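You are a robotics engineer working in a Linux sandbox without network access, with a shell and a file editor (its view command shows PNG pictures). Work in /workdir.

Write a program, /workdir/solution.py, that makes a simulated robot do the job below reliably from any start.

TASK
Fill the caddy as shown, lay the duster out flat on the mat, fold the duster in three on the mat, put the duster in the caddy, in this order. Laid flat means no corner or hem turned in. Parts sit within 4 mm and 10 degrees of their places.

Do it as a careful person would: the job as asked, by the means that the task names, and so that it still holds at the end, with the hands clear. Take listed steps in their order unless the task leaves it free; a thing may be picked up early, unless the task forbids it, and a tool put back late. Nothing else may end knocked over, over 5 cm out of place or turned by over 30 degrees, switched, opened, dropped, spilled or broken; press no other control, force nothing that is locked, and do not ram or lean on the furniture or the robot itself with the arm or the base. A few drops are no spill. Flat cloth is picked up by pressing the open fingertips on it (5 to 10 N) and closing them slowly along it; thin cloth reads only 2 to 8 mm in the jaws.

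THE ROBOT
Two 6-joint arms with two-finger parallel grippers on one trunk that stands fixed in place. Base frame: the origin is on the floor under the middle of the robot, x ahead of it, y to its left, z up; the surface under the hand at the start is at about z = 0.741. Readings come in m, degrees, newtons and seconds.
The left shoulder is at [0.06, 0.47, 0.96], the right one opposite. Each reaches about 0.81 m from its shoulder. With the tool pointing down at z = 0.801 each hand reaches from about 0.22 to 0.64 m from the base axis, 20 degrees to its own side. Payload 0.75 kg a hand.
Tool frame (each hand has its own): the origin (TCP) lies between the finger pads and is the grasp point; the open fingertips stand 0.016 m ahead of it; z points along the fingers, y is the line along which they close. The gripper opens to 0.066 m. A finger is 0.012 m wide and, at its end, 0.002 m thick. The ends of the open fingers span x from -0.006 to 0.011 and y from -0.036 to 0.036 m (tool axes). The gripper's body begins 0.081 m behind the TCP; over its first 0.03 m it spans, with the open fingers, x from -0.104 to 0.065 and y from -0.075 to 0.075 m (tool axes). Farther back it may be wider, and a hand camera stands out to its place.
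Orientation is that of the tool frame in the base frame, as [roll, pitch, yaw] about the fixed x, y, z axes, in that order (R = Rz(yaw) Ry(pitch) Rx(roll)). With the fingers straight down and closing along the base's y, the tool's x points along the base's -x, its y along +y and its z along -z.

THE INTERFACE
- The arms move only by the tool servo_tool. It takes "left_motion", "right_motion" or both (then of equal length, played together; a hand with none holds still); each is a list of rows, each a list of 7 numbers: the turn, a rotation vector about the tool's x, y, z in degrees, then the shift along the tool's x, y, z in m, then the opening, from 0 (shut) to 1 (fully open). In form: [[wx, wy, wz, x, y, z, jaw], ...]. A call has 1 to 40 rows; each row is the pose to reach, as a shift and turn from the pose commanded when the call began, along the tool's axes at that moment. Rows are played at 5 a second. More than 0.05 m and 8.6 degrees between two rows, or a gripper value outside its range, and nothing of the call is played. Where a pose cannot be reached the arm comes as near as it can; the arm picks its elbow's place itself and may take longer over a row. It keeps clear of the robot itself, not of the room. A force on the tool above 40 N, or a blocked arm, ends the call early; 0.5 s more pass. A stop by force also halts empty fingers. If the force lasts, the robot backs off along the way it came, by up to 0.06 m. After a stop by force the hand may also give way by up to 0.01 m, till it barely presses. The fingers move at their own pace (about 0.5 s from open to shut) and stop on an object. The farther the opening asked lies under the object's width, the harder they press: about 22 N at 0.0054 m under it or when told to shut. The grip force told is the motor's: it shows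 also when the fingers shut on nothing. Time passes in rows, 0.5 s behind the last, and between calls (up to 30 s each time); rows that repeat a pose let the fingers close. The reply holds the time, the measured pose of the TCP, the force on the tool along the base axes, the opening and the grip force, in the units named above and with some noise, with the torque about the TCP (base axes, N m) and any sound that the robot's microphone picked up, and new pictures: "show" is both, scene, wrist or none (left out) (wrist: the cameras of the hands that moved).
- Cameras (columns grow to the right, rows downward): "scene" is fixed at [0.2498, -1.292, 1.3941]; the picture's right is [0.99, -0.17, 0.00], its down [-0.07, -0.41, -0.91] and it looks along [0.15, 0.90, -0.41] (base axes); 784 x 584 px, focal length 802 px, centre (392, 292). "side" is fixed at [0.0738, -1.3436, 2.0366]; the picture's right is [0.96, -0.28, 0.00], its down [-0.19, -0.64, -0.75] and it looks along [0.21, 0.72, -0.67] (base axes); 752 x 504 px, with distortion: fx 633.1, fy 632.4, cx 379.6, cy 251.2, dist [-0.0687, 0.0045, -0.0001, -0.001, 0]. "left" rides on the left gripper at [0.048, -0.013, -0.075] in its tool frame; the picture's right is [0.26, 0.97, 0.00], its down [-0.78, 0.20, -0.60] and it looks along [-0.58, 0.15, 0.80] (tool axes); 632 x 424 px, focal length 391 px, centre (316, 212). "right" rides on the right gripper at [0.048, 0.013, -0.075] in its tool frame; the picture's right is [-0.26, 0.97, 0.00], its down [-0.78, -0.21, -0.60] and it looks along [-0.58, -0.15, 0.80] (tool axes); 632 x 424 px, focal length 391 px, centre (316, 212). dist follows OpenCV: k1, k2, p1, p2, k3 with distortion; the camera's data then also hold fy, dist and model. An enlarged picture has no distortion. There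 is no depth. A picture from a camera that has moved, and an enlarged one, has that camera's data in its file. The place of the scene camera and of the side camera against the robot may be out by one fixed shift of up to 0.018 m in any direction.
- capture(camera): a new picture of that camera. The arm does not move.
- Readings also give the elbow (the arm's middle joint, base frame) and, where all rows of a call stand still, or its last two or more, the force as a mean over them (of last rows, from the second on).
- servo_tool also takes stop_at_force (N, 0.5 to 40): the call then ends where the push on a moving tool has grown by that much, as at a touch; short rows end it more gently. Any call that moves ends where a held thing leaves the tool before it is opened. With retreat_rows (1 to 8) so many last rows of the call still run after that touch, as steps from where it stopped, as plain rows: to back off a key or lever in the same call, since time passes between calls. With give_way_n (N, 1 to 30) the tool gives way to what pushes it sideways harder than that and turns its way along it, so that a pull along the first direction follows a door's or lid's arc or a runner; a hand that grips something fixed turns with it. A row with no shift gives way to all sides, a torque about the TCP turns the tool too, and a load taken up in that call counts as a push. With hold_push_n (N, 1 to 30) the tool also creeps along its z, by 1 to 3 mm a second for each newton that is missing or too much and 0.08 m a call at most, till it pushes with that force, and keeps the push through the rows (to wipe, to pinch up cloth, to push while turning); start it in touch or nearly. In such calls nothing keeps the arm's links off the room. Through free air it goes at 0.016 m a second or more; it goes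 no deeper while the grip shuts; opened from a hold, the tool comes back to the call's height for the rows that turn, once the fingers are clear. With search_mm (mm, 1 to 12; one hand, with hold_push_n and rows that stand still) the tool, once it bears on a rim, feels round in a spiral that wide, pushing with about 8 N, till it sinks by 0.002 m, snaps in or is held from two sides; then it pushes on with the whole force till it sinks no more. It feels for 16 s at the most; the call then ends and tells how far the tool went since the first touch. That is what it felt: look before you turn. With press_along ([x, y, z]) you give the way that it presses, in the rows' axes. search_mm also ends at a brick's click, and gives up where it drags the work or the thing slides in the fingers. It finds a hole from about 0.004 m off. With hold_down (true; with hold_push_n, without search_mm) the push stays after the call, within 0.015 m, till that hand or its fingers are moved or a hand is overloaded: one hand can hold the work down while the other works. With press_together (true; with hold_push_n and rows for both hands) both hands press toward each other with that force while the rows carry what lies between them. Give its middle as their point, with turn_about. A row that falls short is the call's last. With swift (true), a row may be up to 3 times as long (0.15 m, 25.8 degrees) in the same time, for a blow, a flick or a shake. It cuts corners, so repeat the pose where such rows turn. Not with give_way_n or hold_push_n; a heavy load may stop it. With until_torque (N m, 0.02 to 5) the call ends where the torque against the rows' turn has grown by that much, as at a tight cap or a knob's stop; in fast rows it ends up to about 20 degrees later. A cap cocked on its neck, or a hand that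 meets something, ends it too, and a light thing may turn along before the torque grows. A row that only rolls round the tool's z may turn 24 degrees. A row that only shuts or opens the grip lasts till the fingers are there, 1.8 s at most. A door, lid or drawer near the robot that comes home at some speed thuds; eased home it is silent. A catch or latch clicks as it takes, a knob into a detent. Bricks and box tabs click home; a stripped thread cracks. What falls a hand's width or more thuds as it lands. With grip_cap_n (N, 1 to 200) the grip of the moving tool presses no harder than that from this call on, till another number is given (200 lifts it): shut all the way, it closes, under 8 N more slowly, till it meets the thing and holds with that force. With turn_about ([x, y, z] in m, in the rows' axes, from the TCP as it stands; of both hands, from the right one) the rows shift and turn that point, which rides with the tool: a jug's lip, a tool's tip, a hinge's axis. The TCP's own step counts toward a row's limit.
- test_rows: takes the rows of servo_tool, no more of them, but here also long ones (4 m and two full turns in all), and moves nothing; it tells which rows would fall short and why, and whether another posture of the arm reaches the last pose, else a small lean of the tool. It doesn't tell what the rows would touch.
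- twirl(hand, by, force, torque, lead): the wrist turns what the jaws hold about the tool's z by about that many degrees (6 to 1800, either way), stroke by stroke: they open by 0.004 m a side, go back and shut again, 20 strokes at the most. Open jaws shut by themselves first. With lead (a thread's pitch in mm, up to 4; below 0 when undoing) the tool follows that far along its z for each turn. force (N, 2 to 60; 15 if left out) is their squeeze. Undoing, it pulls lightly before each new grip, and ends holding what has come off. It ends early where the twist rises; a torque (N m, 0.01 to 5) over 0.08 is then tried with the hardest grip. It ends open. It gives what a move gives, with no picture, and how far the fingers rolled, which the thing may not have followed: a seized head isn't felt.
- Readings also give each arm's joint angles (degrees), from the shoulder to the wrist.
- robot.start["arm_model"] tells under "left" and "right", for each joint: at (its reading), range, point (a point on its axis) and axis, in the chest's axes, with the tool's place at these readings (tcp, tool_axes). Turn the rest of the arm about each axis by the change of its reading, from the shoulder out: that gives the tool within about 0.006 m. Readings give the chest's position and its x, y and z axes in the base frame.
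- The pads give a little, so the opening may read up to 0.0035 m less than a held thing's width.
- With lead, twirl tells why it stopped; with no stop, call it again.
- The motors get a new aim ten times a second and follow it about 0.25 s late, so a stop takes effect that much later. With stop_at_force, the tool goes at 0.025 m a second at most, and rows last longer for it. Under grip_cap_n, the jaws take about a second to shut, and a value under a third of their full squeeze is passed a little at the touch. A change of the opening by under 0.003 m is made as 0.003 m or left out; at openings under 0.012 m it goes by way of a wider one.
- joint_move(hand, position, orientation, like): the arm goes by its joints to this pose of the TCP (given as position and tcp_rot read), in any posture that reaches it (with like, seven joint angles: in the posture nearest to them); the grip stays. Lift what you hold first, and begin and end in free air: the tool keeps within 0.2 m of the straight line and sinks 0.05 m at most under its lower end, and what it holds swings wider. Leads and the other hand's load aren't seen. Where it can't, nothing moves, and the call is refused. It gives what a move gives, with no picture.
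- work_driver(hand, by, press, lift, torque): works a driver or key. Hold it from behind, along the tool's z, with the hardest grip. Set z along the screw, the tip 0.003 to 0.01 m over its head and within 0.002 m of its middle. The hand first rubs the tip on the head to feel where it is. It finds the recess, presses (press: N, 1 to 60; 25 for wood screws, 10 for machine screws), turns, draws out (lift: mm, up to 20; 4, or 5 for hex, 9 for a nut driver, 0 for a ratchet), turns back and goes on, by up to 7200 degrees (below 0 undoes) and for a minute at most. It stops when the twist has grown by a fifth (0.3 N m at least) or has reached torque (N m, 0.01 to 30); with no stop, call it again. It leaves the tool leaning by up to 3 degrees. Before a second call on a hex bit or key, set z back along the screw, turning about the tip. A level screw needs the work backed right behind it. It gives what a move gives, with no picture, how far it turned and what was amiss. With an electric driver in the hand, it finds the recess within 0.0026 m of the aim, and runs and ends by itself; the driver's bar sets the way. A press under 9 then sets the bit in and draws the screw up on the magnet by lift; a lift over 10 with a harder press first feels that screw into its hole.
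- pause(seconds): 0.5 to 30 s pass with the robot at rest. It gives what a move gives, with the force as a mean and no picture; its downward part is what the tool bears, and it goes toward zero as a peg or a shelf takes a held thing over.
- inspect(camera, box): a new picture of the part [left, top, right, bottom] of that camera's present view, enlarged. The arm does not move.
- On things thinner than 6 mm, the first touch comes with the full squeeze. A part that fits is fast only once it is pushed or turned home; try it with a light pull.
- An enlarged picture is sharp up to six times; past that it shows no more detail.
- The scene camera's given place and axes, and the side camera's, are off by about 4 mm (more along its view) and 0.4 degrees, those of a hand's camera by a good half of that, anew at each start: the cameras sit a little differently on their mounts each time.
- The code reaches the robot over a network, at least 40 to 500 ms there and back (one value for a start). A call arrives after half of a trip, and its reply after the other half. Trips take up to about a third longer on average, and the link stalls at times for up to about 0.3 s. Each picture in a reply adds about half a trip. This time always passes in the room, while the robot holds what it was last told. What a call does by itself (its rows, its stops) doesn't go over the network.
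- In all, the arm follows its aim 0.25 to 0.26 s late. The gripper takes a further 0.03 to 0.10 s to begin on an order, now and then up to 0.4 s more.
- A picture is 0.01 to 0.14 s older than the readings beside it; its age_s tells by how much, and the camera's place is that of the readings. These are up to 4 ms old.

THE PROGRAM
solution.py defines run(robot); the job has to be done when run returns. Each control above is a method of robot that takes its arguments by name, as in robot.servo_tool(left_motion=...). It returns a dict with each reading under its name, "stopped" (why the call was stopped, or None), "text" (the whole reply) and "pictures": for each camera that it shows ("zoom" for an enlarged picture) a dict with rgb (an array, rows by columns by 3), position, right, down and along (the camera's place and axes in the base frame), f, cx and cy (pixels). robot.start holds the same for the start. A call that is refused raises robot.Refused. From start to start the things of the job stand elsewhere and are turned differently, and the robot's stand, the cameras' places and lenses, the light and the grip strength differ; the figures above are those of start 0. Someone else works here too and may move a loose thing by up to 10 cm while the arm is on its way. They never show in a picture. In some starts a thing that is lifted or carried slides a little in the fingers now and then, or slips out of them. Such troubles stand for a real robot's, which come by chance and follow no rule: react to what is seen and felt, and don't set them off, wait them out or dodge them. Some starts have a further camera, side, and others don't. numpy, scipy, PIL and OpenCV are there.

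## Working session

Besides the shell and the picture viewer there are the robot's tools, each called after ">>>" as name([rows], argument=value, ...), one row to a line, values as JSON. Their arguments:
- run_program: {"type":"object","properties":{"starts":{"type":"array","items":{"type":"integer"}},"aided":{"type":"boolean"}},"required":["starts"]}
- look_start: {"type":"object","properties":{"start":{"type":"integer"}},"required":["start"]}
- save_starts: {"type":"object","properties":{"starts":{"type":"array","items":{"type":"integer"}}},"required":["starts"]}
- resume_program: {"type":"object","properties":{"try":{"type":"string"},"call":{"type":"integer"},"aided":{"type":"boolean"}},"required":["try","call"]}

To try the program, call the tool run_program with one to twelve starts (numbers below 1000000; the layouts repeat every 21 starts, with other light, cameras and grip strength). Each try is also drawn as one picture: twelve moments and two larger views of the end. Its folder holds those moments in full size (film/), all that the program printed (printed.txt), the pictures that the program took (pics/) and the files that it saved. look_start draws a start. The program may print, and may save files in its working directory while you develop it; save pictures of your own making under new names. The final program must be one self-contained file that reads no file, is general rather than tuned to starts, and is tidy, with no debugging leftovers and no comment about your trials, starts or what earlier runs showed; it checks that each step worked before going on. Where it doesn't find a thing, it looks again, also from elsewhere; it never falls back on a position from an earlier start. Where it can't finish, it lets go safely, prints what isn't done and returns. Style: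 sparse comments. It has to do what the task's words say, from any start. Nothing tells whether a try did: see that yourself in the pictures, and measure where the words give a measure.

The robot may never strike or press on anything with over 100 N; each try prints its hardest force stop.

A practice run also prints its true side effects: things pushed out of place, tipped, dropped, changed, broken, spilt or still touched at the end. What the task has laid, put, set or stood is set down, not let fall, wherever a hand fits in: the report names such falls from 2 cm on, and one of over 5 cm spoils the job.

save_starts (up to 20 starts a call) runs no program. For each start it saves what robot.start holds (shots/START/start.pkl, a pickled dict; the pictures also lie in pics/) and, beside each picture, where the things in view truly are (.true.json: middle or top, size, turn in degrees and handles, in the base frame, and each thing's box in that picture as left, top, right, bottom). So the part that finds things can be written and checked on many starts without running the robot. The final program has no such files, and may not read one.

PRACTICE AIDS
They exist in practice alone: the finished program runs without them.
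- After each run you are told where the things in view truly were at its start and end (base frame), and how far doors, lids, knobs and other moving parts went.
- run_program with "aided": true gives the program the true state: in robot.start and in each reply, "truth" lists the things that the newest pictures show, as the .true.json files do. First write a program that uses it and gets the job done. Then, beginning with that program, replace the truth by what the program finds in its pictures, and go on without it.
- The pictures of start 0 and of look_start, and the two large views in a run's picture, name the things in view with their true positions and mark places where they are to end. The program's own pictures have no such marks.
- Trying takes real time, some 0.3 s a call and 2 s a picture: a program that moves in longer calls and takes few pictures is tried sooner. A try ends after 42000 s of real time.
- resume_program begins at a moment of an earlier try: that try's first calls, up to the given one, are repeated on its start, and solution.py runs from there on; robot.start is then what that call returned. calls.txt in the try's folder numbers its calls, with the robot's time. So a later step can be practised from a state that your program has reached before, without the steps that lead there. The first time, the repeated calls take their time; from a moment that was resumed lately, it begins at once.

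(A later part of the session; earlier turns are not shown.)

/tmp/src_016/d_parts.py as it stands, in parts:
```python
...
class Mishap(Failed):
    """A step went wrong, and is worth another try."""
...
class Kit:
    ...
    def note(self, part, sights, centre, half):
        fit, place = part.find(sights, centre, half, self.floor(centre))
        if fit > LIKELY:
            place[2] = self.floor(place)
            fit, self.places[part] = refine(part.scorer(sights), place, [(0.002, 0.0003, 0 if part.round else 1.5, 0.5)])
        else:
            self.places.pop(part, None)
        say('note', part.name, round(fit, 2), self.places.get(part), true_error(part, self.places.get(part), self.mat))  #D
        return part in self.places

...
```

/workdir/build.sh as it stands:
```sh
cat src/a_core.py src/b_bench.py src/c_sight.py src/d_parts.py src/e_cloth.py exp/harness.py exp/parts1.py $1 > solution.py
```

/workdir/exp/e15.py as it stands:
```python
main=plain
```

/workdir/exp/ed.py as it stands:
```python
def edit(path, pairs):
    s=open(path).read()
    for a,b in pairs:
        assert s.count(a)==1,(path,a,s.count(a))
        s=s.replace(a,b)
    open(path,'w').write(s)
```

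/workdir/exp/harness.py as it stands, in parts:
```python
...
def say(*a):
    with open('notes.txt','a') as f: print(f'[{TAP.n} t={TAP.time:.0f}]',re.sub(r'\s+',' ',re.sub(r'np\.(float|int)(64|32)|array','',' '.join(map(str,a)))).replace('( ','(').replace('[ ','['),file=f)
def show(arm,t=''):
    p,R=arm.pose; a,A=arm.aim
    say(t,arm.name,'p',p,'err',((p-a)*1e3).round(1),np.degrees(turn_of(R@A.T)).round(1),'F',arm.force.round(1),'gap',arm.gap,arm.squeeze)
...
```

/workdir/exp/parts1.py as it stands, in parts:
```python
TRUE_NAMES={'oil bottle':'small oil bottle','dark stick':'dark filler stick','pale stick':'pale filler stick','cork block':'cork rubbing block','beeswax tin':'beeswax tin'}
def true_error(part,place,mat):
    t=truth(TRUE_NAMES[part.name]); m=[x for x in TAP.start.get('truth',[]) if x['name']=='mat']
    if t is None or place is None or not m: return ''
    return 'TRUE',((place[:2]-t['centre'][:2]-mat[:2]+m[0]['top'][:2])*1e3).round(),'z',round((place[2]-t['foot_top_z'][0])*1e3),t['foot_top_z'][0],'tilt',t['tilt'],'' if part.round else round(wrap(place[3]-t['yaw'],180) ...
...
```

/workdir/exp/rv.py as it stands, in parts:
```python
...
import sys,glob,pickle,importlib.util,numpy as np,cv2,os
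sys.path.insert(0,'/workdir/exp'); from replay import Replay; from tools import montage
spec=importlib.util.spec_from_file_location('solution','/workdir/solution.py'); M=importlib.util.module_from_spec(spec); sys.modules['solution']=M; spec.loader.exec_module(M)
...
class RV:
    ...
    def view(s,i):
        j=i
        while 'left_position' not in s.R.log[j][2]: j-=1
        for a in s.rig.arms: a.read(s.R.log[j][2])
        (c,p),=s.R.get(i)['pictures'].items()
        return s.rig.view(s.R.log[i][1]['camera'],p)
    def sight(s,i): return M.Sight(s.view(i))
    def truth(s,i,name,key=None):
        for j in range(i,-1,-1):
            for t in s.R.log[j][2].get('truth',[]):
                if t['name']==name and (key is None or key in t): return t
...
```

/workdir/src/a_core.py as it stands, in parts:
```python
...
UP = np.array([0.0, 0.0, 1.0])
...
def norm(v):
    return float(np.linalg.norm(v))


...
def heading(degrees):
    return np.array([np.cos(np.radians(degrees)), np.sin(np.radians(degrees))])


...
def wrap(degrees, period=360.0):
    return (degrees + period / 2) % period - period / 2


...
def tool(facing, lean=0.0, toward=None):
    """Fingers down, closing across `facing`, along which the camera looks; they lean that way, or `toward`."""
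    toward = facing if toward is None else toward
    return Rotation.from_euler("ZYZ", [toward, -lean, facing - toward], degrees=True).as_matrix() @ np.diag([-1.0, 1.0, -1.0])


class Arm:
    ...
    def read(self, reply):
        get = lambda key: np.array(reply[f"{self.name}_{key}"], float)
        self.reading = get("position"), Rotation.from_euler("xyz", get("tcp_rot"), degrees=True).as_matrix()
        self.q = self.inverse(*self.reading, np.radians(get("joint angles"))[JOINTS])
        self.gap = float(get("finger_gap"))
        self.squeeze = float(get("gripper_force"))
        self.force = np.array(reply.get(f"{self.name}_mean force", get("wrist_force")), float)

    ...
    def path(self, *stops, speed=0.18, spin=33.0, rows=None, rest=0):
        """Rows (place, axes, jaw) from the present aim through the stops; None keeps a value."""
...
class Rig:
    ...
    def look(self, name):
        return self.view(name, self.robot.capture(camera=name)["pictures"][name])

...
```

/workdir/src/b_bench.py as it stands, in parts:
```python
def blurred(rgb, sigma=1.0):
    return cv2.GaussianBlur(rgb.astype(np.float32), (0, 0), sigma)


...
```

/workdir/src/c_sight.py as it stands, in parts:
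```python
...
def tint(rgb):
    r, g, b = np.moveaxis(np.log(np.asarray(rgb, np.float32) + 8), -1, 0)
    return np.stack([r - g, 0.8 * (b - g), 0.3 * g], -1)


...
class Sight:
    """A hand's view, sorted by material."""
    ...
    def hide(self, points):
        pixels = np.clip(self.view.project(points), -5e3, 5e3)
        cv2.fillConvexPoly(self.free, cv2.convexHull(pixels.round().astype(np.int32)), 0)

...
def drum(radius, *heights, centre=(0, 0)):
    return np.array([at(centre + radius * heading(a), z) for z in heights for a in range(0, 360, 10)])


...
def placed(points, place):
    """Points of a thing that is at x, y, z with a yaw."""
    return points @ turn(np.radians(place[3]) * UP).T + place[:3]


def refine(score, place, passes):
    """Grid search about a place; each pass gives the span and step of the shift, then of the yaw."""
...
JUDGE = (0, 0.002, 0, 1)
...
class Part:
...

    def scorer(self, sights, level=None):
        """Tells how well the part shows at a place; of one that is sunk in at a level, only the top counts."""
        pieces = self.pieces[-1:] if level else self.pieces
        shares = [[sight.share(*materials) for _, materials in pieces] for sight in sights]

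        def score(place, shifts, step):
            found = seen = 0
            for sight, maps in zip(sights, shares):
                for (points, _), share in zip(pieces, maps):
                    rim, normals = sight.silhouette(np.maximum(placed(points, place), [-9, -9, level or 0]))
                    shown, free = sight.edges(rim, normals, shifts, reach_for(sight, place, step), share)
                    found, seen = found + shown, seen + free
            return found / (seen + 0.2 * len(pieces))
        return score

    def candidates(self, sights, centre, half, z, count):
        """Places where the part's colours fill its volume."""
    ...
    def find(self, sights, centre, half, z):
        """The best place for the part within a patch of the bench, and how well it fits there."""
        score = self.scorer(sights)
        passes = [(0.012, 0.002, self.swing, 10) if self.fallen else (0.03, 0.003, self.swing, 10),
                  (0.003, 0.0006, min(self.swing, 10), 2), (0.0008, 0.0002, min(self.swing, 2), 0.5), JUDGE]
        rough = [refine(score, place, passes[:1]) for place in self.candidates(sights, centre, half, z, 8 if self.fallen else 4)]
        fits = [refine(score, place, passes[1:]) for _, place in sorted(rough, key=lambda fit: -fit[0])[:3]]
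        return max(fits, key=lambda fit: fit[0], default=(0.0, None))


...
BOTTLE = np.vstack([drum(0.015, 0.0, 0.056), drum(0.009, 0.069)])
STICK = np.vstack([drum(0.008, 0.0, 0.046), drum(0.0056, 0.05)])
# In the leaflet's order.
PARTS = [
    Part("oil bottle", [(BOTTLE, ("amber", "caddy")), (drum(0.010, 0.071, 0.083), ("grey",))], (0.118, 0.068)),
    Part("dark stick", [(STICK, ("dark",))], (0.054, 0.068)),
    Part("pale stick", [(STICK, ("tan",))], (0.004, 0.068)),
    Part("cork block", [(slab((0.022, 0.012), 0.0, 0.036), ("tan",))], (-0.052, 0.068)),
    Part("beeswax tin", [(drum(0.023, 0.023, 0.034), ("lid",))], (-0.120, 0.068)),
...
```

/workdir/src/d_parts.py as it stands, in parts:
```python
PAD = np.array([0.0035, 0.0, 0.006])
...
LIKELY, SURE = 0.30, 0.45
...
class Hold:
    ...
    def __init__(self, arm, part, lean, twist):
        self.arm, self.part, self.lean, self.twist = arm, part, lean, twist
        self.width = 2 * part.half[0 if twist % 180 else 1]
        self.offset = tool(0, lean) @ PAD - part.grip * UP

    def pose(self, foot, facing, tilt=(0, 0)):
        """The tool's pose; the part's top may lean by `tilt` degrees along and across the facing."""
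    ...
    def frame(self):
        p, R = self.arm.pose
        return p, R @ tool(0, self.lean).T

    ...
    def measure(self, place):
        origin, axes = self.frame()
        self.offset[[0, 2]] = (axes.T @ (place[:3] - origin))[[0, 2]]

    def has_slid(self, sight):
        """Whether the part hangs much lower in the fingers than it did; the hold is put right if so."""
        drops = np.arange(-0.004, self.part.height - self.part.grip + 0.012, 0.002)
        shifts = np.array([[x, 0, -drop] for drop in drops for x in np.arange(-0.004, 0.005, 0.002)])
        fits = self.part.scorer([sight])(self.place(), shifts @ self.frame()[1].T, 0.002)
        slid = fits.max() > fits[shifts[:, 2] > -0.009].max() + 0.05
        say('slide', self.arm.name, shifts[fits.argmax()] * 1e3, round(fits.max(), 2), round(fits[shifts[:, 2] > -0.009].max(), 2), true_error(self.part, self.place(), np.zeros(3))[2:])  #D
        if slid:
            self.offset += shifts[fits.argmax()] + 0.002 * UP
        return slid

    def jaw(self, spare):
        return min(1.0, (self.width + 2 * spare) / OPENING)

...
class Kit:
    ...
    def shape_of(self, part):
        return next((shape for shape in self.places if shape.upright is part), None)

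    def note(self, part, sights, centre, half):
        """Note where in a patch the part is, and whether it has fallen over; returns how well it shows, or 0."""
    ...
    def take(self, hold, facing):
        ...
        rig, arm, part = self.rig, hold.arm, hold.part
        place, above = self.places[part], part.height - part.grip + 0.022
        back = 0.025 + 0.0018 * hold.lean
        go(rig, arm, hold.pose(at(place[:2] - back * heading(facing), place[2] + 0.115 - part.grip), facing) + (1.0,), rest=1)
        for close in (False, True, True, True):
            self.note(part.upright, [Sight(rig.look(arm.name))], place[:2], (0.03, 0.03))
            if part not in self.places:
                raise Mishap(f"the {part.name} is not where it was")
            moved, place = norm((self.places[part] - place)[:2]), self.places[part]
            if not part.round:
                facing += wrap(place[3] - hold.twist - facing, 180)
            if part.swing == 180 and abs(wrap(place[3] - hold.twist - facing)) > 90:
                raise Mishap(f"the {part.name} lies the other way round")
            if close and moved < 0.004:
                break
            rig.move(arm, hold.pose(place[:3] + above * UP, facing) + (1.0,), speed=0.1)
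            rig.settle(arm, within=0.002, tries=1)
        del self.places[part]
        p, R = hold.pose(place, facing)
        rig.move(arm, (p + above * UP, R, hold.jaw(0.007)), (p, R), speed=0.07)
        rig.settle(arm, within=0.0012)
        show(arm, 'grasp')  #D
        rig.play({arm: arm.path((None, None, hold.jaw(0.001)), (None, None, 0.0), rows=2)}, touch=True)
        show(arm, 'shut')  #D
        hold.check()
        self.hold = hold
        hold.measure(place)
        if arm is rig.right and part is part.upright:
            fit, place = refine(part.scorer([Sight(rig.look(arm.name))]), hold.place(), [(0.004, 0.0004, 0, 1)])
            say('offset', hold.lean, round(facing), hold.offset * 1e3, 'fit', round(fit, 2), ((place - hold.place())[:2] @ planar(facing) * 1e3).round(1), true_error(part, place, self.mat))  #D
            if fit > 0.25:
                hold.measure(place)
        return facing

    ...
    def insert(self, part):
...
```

```bash
cd /workdir && python - <<'E'
import sys; sys.path.insert(0,'/workdir/exp'); from ed import edit
s=open('src/d_parts.py').read()
a=s.index('    def has_slid(self, sight):'); b=s.index('    def jaw(self, spare):')
s=s[:a]+'''    def remember(self, sight):
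        """Keep the looks of the part's top, which stays put in the hand's picture as long as the grip holds."""
        top = np.maximum(self.part.pieces[-1][0] * [0.85, 0.85, 1], [-9, -9, self.part.height - 0.008])
        shown = sight.free > 0
        sight.hide(placed(top, self.place()))
        mask = shown & (sight.free == 0)
        self.looks = (mask, tint(blurred(sight.view.rgb, 2)[mask])) if mask.sum() > 300 else None

    def has_slid(self, sight):
        """Whether the part hangs much lower in the fingers than when it was gripped; the hold is put right if so."""
        drops = np.arange(-0.004, self.part.height - self.part.grip + 0.012, 0.002)
        shifts = np.array([[x, 0, self.drop - drop] for drop in drops for x in np.arange(-0.004, 0.005, 0.002)])
        fits = self.part.scorer([sight])(self.place(), shifts @ self.frame()[1].T, 0.002)
        slight = self.drop - shifts[:, 2] < 0.009
        say('slide', self.arm.name, shifts[fits.argmax()] * 1e3, round(fits.max(), 2), round(fits[slight].max(), 2), self.looks and np.median(np.linalg.norm(tint(blurred(sight.view.rgb, 2)[self.looks[0]]) - self.looks[1], axis=1)).round(2), true_error(self.part, self.place(), np.zeros(3))[2:])  #D
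        if self.looks and np.median(np.linalg.norm(tint(blurred(sight.view.rgb, 2)[self.looks[0]]) - self.looks[1], axis=1)) > 0.33:
            fits[slight] = -1
        if self.drop or fits.max() > fits[slight].max() + 0.05:
            self.offset += shifts[fits.argmax()]
            self.drop -= shifts[fits.argmax(), 2]
        return self.drop > 0.009

'''+s[b:]
open('src/d_parts.py','w').write(s)
edit('src/d_parts.py',[
('''        self.offset = tool(0, lean) @ PAD - part.grip * UP
''','''        self.offset = tool(0, lean) @ PAD - part.grip * UP
        self.drop, self.looks = 0.0, None
'''),
('''            fit, place = refine(part.scorer([Sight(rig.look(arm.name))]), hold.place(), [(0.004, 0.0004, 0, 1)])
''','''            sight = Sight(rig.look(arm.name))
            fit, place = refine(part.scorer([sight]), hold.place(), [(0.004, 0.0004, 0, 1), JUDGE])
'''),
('''            if fit > 0.25:
                hold.measure(place)
''','''            if fit > LIKELY:
                hold.measure(place)
            hold.remember(sight)
'''),
('''            moved, place = norm((self.places[part] - place)[:2]), self.places[part]
            if not part.round:
                facing += wrap(place[3] - hold.twist - facing, 180)
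            if part.swing == 180 and abs(wrap(place[3] - hold.twist - facing)) > 90:
                raise Mishap(f"the {part.name} lies the other way round")
''','''            # From close by, only one end of a lying part may show.
            if part.swing == 180 and abs(wrap(self.places[part][3] - place[3])) > 90:
                if not close:
                    raise Mishap(f"the {part.name} lies the other way round")
                self.places[part] = part.reversed(self.places[part])
            moved, place = norm((self.places[part] - place)[:2]), self.places[part]
            if not part.round:
                facing += wrap(place[3] - hold.twist - facing, 180)
'''),
])
edit('src/c_sight.py',[
('drum(0.008, 0.0, 0.046), drum(0.0056, 0.05)','drum(0.008, 0.0, 0.043), drum(0.0048, 0.05)'),
('''    def scorer(self, sights, level=None):''','''    def reversed(self, place):
        """The place of a lying part with its ends swapped."""
        return place + np.r_[(self.solid[:, 0].max() + self.solid[:, 0].min()) * heading(place[3]), 0, 180]

    def scorer(self, sights, level=None):'''),
('''        passes = [(0.012, 0.002, self.swing, 10) if self.fallen else (0.03, 0.003, self.swing, 10),
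                  (0.003, 0.0006, min(self.swing, 10), 2), (0.0008, 0.0002, min(self.swing, 2), 0.5), JUDGE]
        rough = [refine(score, place, passes[:1]) for place in self.candidates(sights, centre, half, z, 8 if self.fallen else 4)]
        fits = [refine(score, place, passes[1:]) for _, place in sorted(rough, key=lambda fit: -fit[0])[:3]]
        return max(fits, key=lambda fit: fit[0], default=(0.0, None))
''','''        span, step, count = (0.012, 0.002, 8) if self.fallen else (0.03, 0.003, 4)
        fine = [(0.003, 0.0006, min(self.swing, 10), 2), (0.0008, 0.0002, min(self.swing, 2), 0.5)]
        rough = [refine(score, place, [(span, step, self.swing, 10)]) for place in self.candidates(sights, centre, half, z, count)]
        fits = [refine(score, place, fine + [JUDGE]) for _, place in sorted(rough, key=lambda fit: -fit[0])[:3]]
        fit, place = max(fits, key=lambda fit: fit[0], default=(0.0, None))
        if fits and self.swing == 180:
            place = max((refine(score, start, fine) for start in (place, self.reversed(place))), key=lambda fit: fit[0])[1]
        return fit, place
'''),
])
E
sh build.sh exp/e15.py; cat > exp/t_tip2.py <<'E'
import sys; sys.path.insert(0,'/workdir/exp')
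from rv import *
cases=[('021_114',2,[(66,208),(68,208),(71,208),(77,208),(83,208),(89,208),(92,208),(104,180),(107,180)]),('021_116',1,[(173,248),(175,248),(178,248),(191,180),(197,180),(215,180),(217,180),(223,180)]),('019_107',0,[(123,50),(129,50),(132,50),(145,180),(151,180),(163,180),(165,180),(167,180),(199,180)])]
for run,k,L in cases:
    r=RV(run); K=r.kit; p=M.PARTS[k]; out=[]
    for i,yaw in L:
        t=r.truth(i,M.TRUE_NAMES[p.name]); K.upset={p}; K.places={}; f=K.note(p,[r.sight(i)],np.array(t['centre'][:2])+r.gauge[:2]+0.005,(0.03,0.03)); sh=K.shape_of(p)
        out.append((round(f,2),int(sh is not p),round(M.wrap(K.places[sh][3]-yaw))))
    print(run,out)
E
python exp/t_tip2.py; grep -h "offset" runs/021_*/notes.txt | cut -c1-150 | head -30
```

```text
021_114 [(0.63, 1, 0), (0.64, 1, 0), (0.62, 1, 0), (0.53, 1, 0), (0.61, 1, 0), (0.58, 1, 0), (0.63, 1, 0), (0.66, 1, 0), (0.63, 1, 0)]
021_116 [(0.68, 1, 0), (0.6, 1, 0), (0.55, 1, 0), (0.57, 1, 0), (0.57, 1, 0), (0.62, 1, 0), (0.62, 1, 0), (0.59, 1, 0)]
019_107 [(0.49, 1, 0), (0.49, 1, 0), (0.46, 1, 0), (0.64, 1, 0), (0.47, 1, 0), (0.51, 1, 1), (0.59, 1, 0), (0.65, 1, 0), (0.64, 1, 0)]
[45 t=57] offset 5.0 60 [-2.3328 0. -33.9455] fit 0.21 [-2.3 0. ] ('TRUE', ([-1., -1.]), 'z', 0, 0.743, 'tilt', 0, '')
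[73 t=90] offset 5.0 54 [-5.6833 0. -37.3335] fit 0.2 [1.9 -0.6] ('TRUE', ([1., 1.]), 'z', -1, 0.744, 'tilt', 0, '')
[121 t=146] offset 0.0 60 [-4.2577 0. -36.3562] fit 0.43 [0.1 -0.9] ('TRUE', ([1., 1.]), 'z', 0, 0.743, 'tilt', 0, '')
[182 t=231] offset 0.0 54 [-3.5953 0. -35.3625] fit 0.39 [0.2 -0.3] ('TRUE', ([0., 1.]), 'z', 0, 0.743, 'tilt', 0, '')
[42 t=74] offset 1.0 60 [-2.9788 0. -35.0427] fit 0.4 [0. 0.] ('TRUE', ([1., 2.]), 'z', 0, 0.743, 'tilt', 0, (0.4))
[131 t=234] offset 0.0 1 [-3.5448 0. -34.7722] fit 0.38 [0.4 -0.4] ('TRUE', ([0., 1.]), 'z', 0, 0.743, 'tilt', 180, (-0.1))
[177 t=309] offset 7.0 59 [-2.8742 0. -35.625 ] fit 0.23 [-1.4 0.1] 
[224 t=387] offset 7.0 59 [-4.4742 0. -37.5911] fit 0.21 [1.2 0.3] ('TRUE', ([1., 1.]), 'z', -1, 0.744, 'tilt', 0, '')
[47 t=58] offset 0.0 60 [-3.5329 0. -38.2024] fit 0.48 [1.8 0.1] ('TRUE', ([1., 3.]), 'z', 0, 0.743, 'tilt', 0, '')
[132 t=166] offset 0.0 55 [-6.0591 0. -37.1529] fit 0.49 [1.7 -0.3] ('TRUE', ([1., 2.]), 'z', -1, 0.744, 'tilt', 0, '')
[180 t=222] offset 3.0 60 [-5.8335 0. -38.8387] fit 0.16 [-0.9 0.8] ('TRUE', ([-1., 2.]), 'z', 0, 0.743, 'tilt', 0, '')
[241 t=312] offset 2.0 55 [-2.7269 0. -34.0752] fit 0.18 [-1.7 0.3] ('TRUE', ([-2., 1.]), 'z', 0, 0.743, 'tilt', 0, '')
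[43 t=62] offset 1.0 59 [0.0081 0. -31.655 ] fit 0.42 [1.6 -0.4] ('TRUE', ([2., 3.]), 'z', 0, 0.743, 'tilt', 0, '')
[70 t=96] offset 0.0 59 [0.367 0. -31.1388] fit 0.39 [1.9 -0.7] ('TRUE', ([2., 2.]), 'z', 0, 0.743, 'tilt', 0, '')
[120 t=169] offset 1.0 -302 [-4.3016 0. -35.2934] fit 0.46 [-0.3 -0.2] ('TRUE', ([2., 2.]), 'z', 0, 0.743, 'tilt', 0, (-0.6))
[152 t=213] offset 0.0 45 [-4.9072 0. -35.713 ] fit 0.49 [0.6 -0.6] ('TRUE', ([1., 1.]), 'z', 0, 0.743, 'tilt', 0, (0.1))
[48 t=67] offset 6.0 59 [-4.2637 0. -37.9204] fit 0.18 [-1.1 0.3] ('TRUE', ([0., 0.]), 'z', 0, 0.743, 'tilt', 0, '')
[111 t=162] offset 6.0 54 [-4.0161 0. -38.3531] fit 0.17 [0. 0.] ('TRUE', ([-1., 0.]), 'z', -1, 0.744, 'tilt', 0, '')
[154 t=220] offset 1.0 59 [-2.6907 0. -33.5085] fit 0.38 [1.8 0.2] ('TRUE', ([1., 2.]), 'z', 0, 0.743, 'tilt', 0, '')
[44 t=57] offset 0.0 60 [-6.8614 0. -37.5603] fit 0.46 [0.5 -0.1] ('TRUE', ([0., 2.]), 'z', 0, 0.743, 'tilt', 0, (0.4))
[109 t=149] offset 0.0 0 [-5.1921 0. -35.3088] fit 0.39 [-0. -0.4] ('TRUE', ([2., -0.]), 'z', 0, 0.743, 'tilt', 0, (1.0))
[157 t=206] offset 8.0 59 [-1.2468 0. -33.8161] fit 0.23 [0.2 -0.3] ('TRUE', ([0., 1.]), 'z', 0, 0.743, 'tilt', 0, '')
```

```bash
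cd /workdir && wc -l src/*.py && cat build.sh && cat final.py && cat exp/e15.py
```

```text
  413 src/a_core.py
  253 src/b_bench.py
  246 src/c_sight.py
  534 src/d_parts.py
  437 src/e_cloth.py
   21 src/f_run.py
 1904 total
cat src/a_core.py src/b_bench.py src/c_sight.py src/d_parts.py src/e_cloth.py exp/harness.py exp/parts1.py $1 > solution.py
import re
s='\n\n'.join(open(f'src/{n}.py').read().strip('\n')+'\n' for n in 'a_core b_bench c_sight d_parts e_cloth f_run'.split())
s=''.join(l for l in s.splitlines(True) if not l.rstrip().endswith('#D'))
open('solution.py','w').write(s)
main=plain
```

```bash
cd /workdir && cat src/a_core.py
```

```text
"""Fill the care kit caddy, then spread, fold and stow the duster."""
import re
from collections import namedtuple
from contextlib import suppress
from functools import lru_cache
from itertools import islice, product

import cv2
import numpy as np
from scipy import ndimage
from scipy.spatial import cKDTree
from scipy.spatial.transform import Rotation

BENCH = 0.740
MAT_TOP = BENCH + 0.003
BENCH_RGB = np.array([180.0, 170.0, 150.0])
MAT_RGB = np.array([80.0, 105.0, 85.0])
MAT_HALF = np.array([0.1847, 0.2497])
OPENING = 0.066
TIP = np.array([0.0035, 0.0, 0.016])
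WRIST = 0.200
EASY_REACH = 0.562
FULL_REACH = 0.588
UP = np.array([0.0, 0.0, 1.0])
JOINTS = [0, 1, 3, 4, 5, 6]
# How far each joint gives per N m.
GIVE = np.radians([0.17, 0.17, 0.09, 0.43, 0.27, 0.54])


class Failed(Exception):
    """A step could not be done."""


class Mishap(Failed):
    """A step went wrong, and is worth another try."""


def unit(v):
    v = np.asarray(v, float)
    return v / (np.linalg.norm(v, axis=-1, keepdims=True) + 1e-12)


def norm(v):
    return float(np.linalg.norm(v))


def turn(vector):
    return cv2.Rodrigues(np.asarray(vector, float))[0]


def turn_of(matrix):
    return Rotation.from_matrix(matrix).as_rotvec()


def heading(degrees):
    return np.array([np.cos(np.radians(degrees)), np.sin(np.radians(degrees))])


def bearing(v):
    return float(np.degrees(np.arctan2(v[1], v[0])))


def wrap(degrees, period=360.0):
    return (degrees + period / 2) % period - period / 2


def at(xy, z):
    return np.array([xy[0], xy[1], z], float)


def planar(degrees):
    c, s = heading(degrees)
    return np.array([[c, -s], [s, c]])


def tool(facing, lean=0.0, toward=None):
    """Fingers down, closing across `facing`, along which the camera looks; they lean that way, or `toward`."""
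    toward = facing if toward is None else toward
    return Rotation.from_euler("ZYZ", [toward, -lean, facing - toward], degrees=True).as_matrix() @ np.diag([-1.0, 1.0, -1.0])


class Arm:
    """One arm: its readings, what it was told, and the corrections that give its true pose."""

    def __init__(self, name, start):
        model = start["arm_model"][name]
        chest = np.array(start["chest position"])
        self.name = name
        self.side = 1.0 if name == "left" else -1.0
        self.zero = np.radians(model["at"])[JOINTS]
        self.limits = np.radians(np.array(model["range"])[JOINTS] + [1, -1]).T
        self.limits[0, 2] = np.radians(16)
        self.points = np.array(model["point"])[JOINTS] + chest
        self.axes = unit(np.array(model["axis"])[JOINTS])
        self.home = np.array(model["tcp"]) + chest, Rotation.from_matrix(np.array(model["tool_axes"]).T).as_matrix()
        self.shoulder = self.points[1]
        self.offset = np.zeros(6)
        self.mount = np.zeros(6)
        self.read(start)
        self.jaw = 1.0
        # Per joint: the error of `told` and the friction against its usual size, with their covariance.
        self.play = np.tile([0.0, 1.0], (6, 1))
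        self.doubt = np.tile(np.diag([0.0, 0.3 ** 2]), (6, 1, 1))
        self.resync()
        picture = start["pictures"][name]
        p, R = self.reading
        self.eye = R.T @ (picture["position"] - p), R.T @ axes_of(picture)

    def chain(self, q):
        R, t = np.eye(3), np.zeros(3)
        axes, points = [], []
        for axis, point, angle in zip(self.axes, self.points, q - self.zero):
            axes.append(R @ axis)
            points.append(R @ point + t)
            step = turn(axis * angle)
            t = t + R @ (point - step @ point)
            R = R @ step
        return R @ self.home[0] + t, R @ self.home[1], np.array(axes), np.array(points)

    def forward(self, q):
        return self.chain(q)[:2]

    def jacobian(self, q):
        p, _, axes, points = self.chain(q)
        return np.vstack([np.cross(axes, p - points).T, axes.T])

    def inverse(self, p, R, q):
        q = np.array(q, float)
        for _ in range(40):
            p1, R1, axes, points = self.chain(q)
            error = np.r_[p - p1, turn_of(R @ R1.T)]
            if np.abs(error).max() < 2e-6:
                break
            J = np.vstack([np.cross(axes, p1 - points).T, axes.T])
            step = np.linalg.solve(J.T @ J + 1e-6 * np.eye(6), J.T @ error)
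            q += step * min(1.0, 0.4 / np.abs(step).max())
            q[2] = max(q[2], np.radians(18))
        return q

    def read(self, reply):
        get = lambda key: np.array(reply[f"{self.name}_{key}"], float)
        self.reading = get("position"), Rotation.from_euler("xyz", get("tcp_rot"), degrees=True).as_matrix()
        self.q = self.inverse(*self.reading, np.radians(get("joint angles"))[JOINTS])
        self.gap = float(get("finger_gap"))
        self.squeeze = float(get("gripper_force"))
        self.force = np.array(reply.get(f"{self.name}_mean force", get("wrist_force")), float)

    def resync(self):
        """Take the present pose as the commanded one, as the robot does after a stop."""
        self.told = self.reading
        self.aim_q = self.q.copy()
        self.slip = np.zeros(6)
        self.play[:, 0] = 0
        self.doubt[:, 0, :] = self.doubt[:, :, 0] = 0
        self.doubt[:, 0, 0] = np.radians(0.6) ** 2

    def drag(self, q):
        """The usual sag and friction of the joints, as angles."""
        p, R = self.forward(q)
        lever = max(norm((p - 0.12 * R[:, 2] - self.shoulder)[:2]), 0.3) - 0.35
        return np.radians([0, -4.2 * lever, 0, 0, 0, 0]), np.radians([0.14, 0.75 + 2.2 * lever, 0.45, 0.25, 0.35, 0.15])

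    def learn(self):
        """Update the friction model from where a move through free air has ended."""
        sag, friction = self.drag(self.q)
        lag = self.inverse(*self.told, self.q) - self.q - sag
        for j in np.flatnonzero(np.abs(self.slip) > 0.99):
            h = np.array([1.0, self.slip[j] * friction[j]])
            P = self.doubt[j] + np.diag([np.radians(0.12) ** 2, 0.03 ** 2])
            gain = P @ h / (h @ P @ h + np.radians(0.2) ** 2)
            self.play[j] += gain * np.clip(lag[j] - h @ self.play[j], -0.025, 0.025)
            self.doubt[j] = P - np.outer(gain, h @ P)
        self.play[:, 1] = np.clip(self.play[:, 1], 0.3, 2.2)

    @property
    def pose(self):
        return self.forward(self.q + self.offset)

    @property
    def aim(self):
        return self.forward(self.aim_q + self.offset)

    def within_limits(self, p, R):
        q = self.inverse(p, R, self.zero) - self.offset
        return np.abs(q - q.clip(*self.limits)).max() == 0

    def facing(self, xy):
        return bearing(np.asarray(xy)[:2] - self.shoulder[:2])

    def stretch(self, p, R):
        return norm(p - WRIST * R[:, 2] - self.shoulder)

    def lean_for(self, tips, facing, toward=None, least=0.0, most=38.0):
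        """The smallest lean with which the fingertips reach all these points with ease, or just."""
        for lean in np.arange(least, most + 0.1, 1.0):
            R = tool(facing, lean, toward)
            stretch = max(self.stretch(tip - R @ TIP, R) for tip in tips)
            if stretch <= EASY_REACH + (FULL_REACH - EASY_REACH) * min(lean / 38, 1) ** 2:
                return float(lean)
        return None

    def path(self, *stops, speed=0.18, spin=33.0, rows=None, rest=0):
        """Rows (place, axes, jaw) from the present aim through the stops; None keeps a value."""
        p0, R0 = self.aim
        jaw0, out = self.jaw, []
        for stop in stops:
            p, R, jaw = (tuple(stop) + (None, None))[:3]
            p = p0 if p is None else np.asarray(p, float)
            R = R0 if R is None else R
            jaw = jaw0 if jaw is None else jaw
            swing = self.swing(p0, R0, p, R)
            n = rows or int(np.ceil(max(1, 5 * norm(p - p0) / speed, 5 * swing[0] / spin)))
            for t in np.arange(1, n + 1) / n:
                out.append((p0 + (p - p0) * t, swing[1](t), jaw0 + (jaw - jaw0) * t))
            p0, R0, jaw0 = p, R, jaw
        return out + out[-1:] * rest

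    def swing(self, p0, R0, p1, R1):
        """Angle and course of a turn that keeps the wrist's roll off its end stops."""
        f0, f1 = (bearing([R[1, 1], -R[0, 1]]) for R in (R0, R1))
        a0, a1 = self.facing(p0), self.facing(p1)
        yaw = np.radians(wrap(f1 - a1) - wrap(f0 - a0) + wrap(a1 - a0))
        rest = turn_of(R0.T @ turn(-yaw * UP) @ R1)
        return np.degrees(np.hypot(yaw, norm(rest))), lambda t: turn(t * yaw * UP) @ R0 @ turn(t * rest)

    def commands(self, path, push=None):
        """Commanded poses for a path of true poses, with sag and friction made up for."""
        aim, slip, out = self.aim_q, self.slip, []
        for p, R, jaw in path:
            q = self.inverse(p, R, aim + self.offset) - self.offset
            if norm(self.forward(q + self.offset)[0] - p) > 0.004 or np.abs(q - aim).max() > 1.0:
                raise Mishap(f"the {self.name} hand cannot reach {p.round(2)}")
            sag, friction = self.drag(q)
            slip = np.clip(slip + 3.0 * (q - aim) / friction, -1, 1)
            aim, told = q, q + sag + self.play[:, 0] + slip * friction * self.play[:, 1]
            if push:
                told = told + GIVE * (self.jacobian(q)[:3].T @ (-push * UP))
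            out.append((self.forward(told.clip(*self.limits)), jaw, aim, slip))
        return out


def room(one, other):
    """The space left between two hands at these poses."""
    balls = np.array([[0.0, 0.0, -0.01], [-0.02, 0.0, -0.11], [0.0, 0.0, -0.19]])
    radii = np.array([0.03, 0.082, 0.06])
    a, b = (pose[0] + balls @ pose[1].T for pose in (one, other))
    return float((np.linalg.norm(a[:, None] - b, axis=-1) - radii[:, None] - radii).min())


def axes_of(picture):
    return np.array([picture["right"], picture["down"], picture["along"]], float).T


def rough_gain(rgb):
    """Gains that give the pale parts of a picture the bench's share of red."""
    pixels = cv2.blur(np.asarray(rgb, np.float32), (5, 5))[::3, ::3].reshape(-1, 3)
    pale = pixels[(pixels.min(1) > 0.6 * np.percentile(pixels[:, 1], 90)) & (pixels.max(1) < 1.45 * pixels.min(1))]
    red = np.median(pale[:, 0] / pale[:, 1]) if len(pale) > 300 else BENCH_RGB[0] / BENCH_RGB[1]
    return np.array([BENCH_RGB[0] / BENCH_RGB[1] / red, 1.0, 1.0])


class View:
    """A picture with the corrected place of its camera."""

    def __init__(self, picture, gain, arm=None, shift=None):
        self.gain = np.float32(gain)
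        self.rgb = np.asarray(picture["rgb"], np.float32) * self.gain
        self.f = np.array([picture["f"], picture.get("fy", picture["f"])], float)
        self.centre = np.array([picture["cx"], picture["cy"]], float) - 0.5
        if picture.get("dist") is not None:
            K = np.array([[self.f[0], 0, self.centre[0]], [0, self.f[1], self.centre[1]], [0, 0, 1]])
            self.rgb = cv2.undistort(self.rgb, K, np.array(picture["dist"], float))
        self.given = np.array(picture["position"], float), axes_of(picture)
        self.c, self.C = self.given
        self.arm = arm.name if arm else None
        if arm:
            self.q, self.gap = arm.q.copy(), arm.gap
            self.read = arm.forward(self.q)
            self.correct(arm, arm.offset, arm.mount)
        elif shift is not None:
            self.move(shift)

    def correct(self, arm, offset, mount):
        p, R = self.tool = arm.forward(self.q + offset)
        swing = R @ self.read[1].T
        self.C = swing @ self.given[1] @ turn(mount[:3])
        self.c = p + swing @ (self.given[0] - self.read[0] + self.given[1] @ mount[3:])

    def move(self, shift):
        self.C, self.c = self.given[1] @ turn(shift[:3]), self.given[0] + shift[3:]

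    def project(self, points):
        local = (np.asarray(points, float) - self.c) @ self.C
        return local[..., :2] / np.maximum(local[..., 2:], 1e-4) * self.f + self.centre

    def rays(self, pixels):
        flat = (np.asarray(pixels, float) - self.centre) / self.f
        return np.concatenate([flat, np.ones(flat.shape[:-1] + (1,))], -1) @ self.C.T

    def onto(self, pixels, z):
        rays = self.rays(pixels)
        return self.c + rays * ((z - self.c[2]) / np.minimum(rays[..., 2:], -1e-3))

    def inside(self, pixels, margin=0):
        h, w = self.rgb.shape[:2]
        u, v = pixels[..., 0], pixels[..., 1]
        return (u >= margin) & (u <= w - 1 - margin) & (v >= margin) & (v <= h - 1 - margin)

    def sample(self, image, points, outside=0):
        """The image's values at a grid of points in the room."""
        uv = np.clip(self.project(points), -1e4, 1e4).astype(np.float32)
        return cv2.remap(image, uv[..., 0], uv[..., 1], cv2.INTER_LINEAR, borderValue=outside)


class Rig:
    """The robot, moved and seen in true coordinates."""

    def __init__(self, robot):
        self.robot = robot
        self.left, self.right = self.arms = [Arm(name, robot.start) for name in ("left", "right")]
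        self.fixed = {name: np.zeros(6) for name in ("scene", "side") if name in robot.start["pictures"]}
        self.gain = {name: rough_gain(picture["rgb"]) for name, picture in robot.start["pictures"].items()}
        self.stopped = None

    def view(self, name, picture):
        if name in self.fixed:
            return View(picture, self.gain[name], shift=self.fixed[name])
        return View(picture, self.gain[name], getattr(self, name))

    def look(self, name):
        return self.view(name, self.robot.capture(camera=name)["pictures"][name])

    def play(self, paths, push=None, touch=False):
        """Play {arm: rows}; returns False if the robot stopped early."""
        n = max(len(path) for path in paths.values())
        paths = {arm: path + path[-1:] * (n - len(path)) for arm, path in paths.items()}
        free = push is None and not touch
        push = push or {}
        rooms = [room(*poses) for poses in zip(*(paths.get(arm, [arm.aim] * n) for arm in self.arms))]
        if min(rooms) < min(0, room(self.left.aim, self.right.aim) - 0.005):
            raise Mishap("the hands would meet")
        for _ in range(3):
            if self.send(self.subdivide({arm: arm.commands(path, push.get(arm)) for arm, path in paths.items()})):
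                for arm in paths if free else ():
                    arm.learn()
                return True
            # With a straight elbow, friction alone can read as an overload: go on more slowly.
            if not (free and "limit" in self.stopped and any(arm.q[2] < np.radians(60) for arm in paths)):
                break
            done = np.argmin(sum(np.array([norm(row[0] - arm.pose[0]) + 0.1 * norm(row[1] - arm.pose[1]) for row in path])
                                 for arm, path in paths.items()))
            paths = {arm: arm.path(*path[done:], rows=2) for arm, path in paths.items()}
        return False

    def send(self, plans):
        for first in range(0, len(next(iter(plans.values()))), 40):
            motions = {}
            for arm, plan in plans.items():
                p0, R0 = arm.told
                motions[arm.name + "_motion"] = [
                    np.r_[np.degrees(turn_of(R0.T @ R)), R0.T @ (p - p0), np.clip(jaw, 0, 1)].tolist()
                    for (p, R), jaw, _, _ in plan[first:first + 40]]
            try:
                reply = self.robot.servo_tool(**motions)
            except self.robot.Refused as refusal:
                raise Mishap(f"a move was refused: {refusal}") from None
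            for arm in self.arms:
                arm.read(reply)
            # A row that falls short ends the call and stays the commanded one.
            short = re.search(r"out of reach.*?row (\d+)", reply["text"])
            for arm, plan in plans.items():
                arm.told, arm.jaw, arm.aim_q, arm.slip = plan[first:first + (int(short[1]) if short else 40)][-1]
                if reply["stopped"]:
                    arm.resync()
            self.stopped = reply["stopped"] or (short and short[0])
            if short: say('SHORT', reply["text"][short.start() - 11:].split('\n')[0])  #D
            if self.stopped:
                return False
        return True

    @staticmethod
    def subdivide(plans):
        """Split the rows that are too long for the robot."""
        out = {arm: [] for arm in plans}
        last = {arm: arm.told for arm in plans}
        for step in zip(*plans.values()):
            moves = [(row[0][0] - last[arm][0], turn_of(last[arm][1].T @ row[0][1])) for arm, row in zip(plans, step)]
            n = int(np.ceil(max(max(norm(d) / 0.048, np.degrees(norm(w)) / 8.3, 1) for d, w in moves)))
            for arm, row, (d, w) in zip(plans, step, moves):
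                p, R = last[arm]
                out[arm] += [((p + d * k / n, R @ turn(w * k / n)),) + row[1:] for k in range(1, n + 1)]
                last[arm] = row[0]
        return out

    def move(self, arm, *stops, **options):
        return self.play({arm: arm.path(*stops, **options)})

    def settle(self, *arms, within=0.0015, tries=3):
        """Nudge the joints till the tools are where they were aimed."""
        for _ in range(tries):
            plans = {}
            for arm in arms:
                if norm(arm.pose[0] - arm.aim[0]) > within:
                    error, told = arm.aim_q - arm.q, arm.inverse(*arm.told, arm.q)
                    slip = np.where(np.abs(error) > np.radians(0.12), np.sign(error), arm.slip)
                    told = told + error + 0.8 * (slip - arm.slip) * arm.drag(arm.q)[1] * arm.play[:, 1]
                    plans[arm] = [(arm.forward(told.clip(*arm.limits)), arm.jaw, arm.aim_q, slip)]
            if not plans or not self.send(self.subdivide(plans)):
                return
            for arm in plans:
                arm.learn()
```

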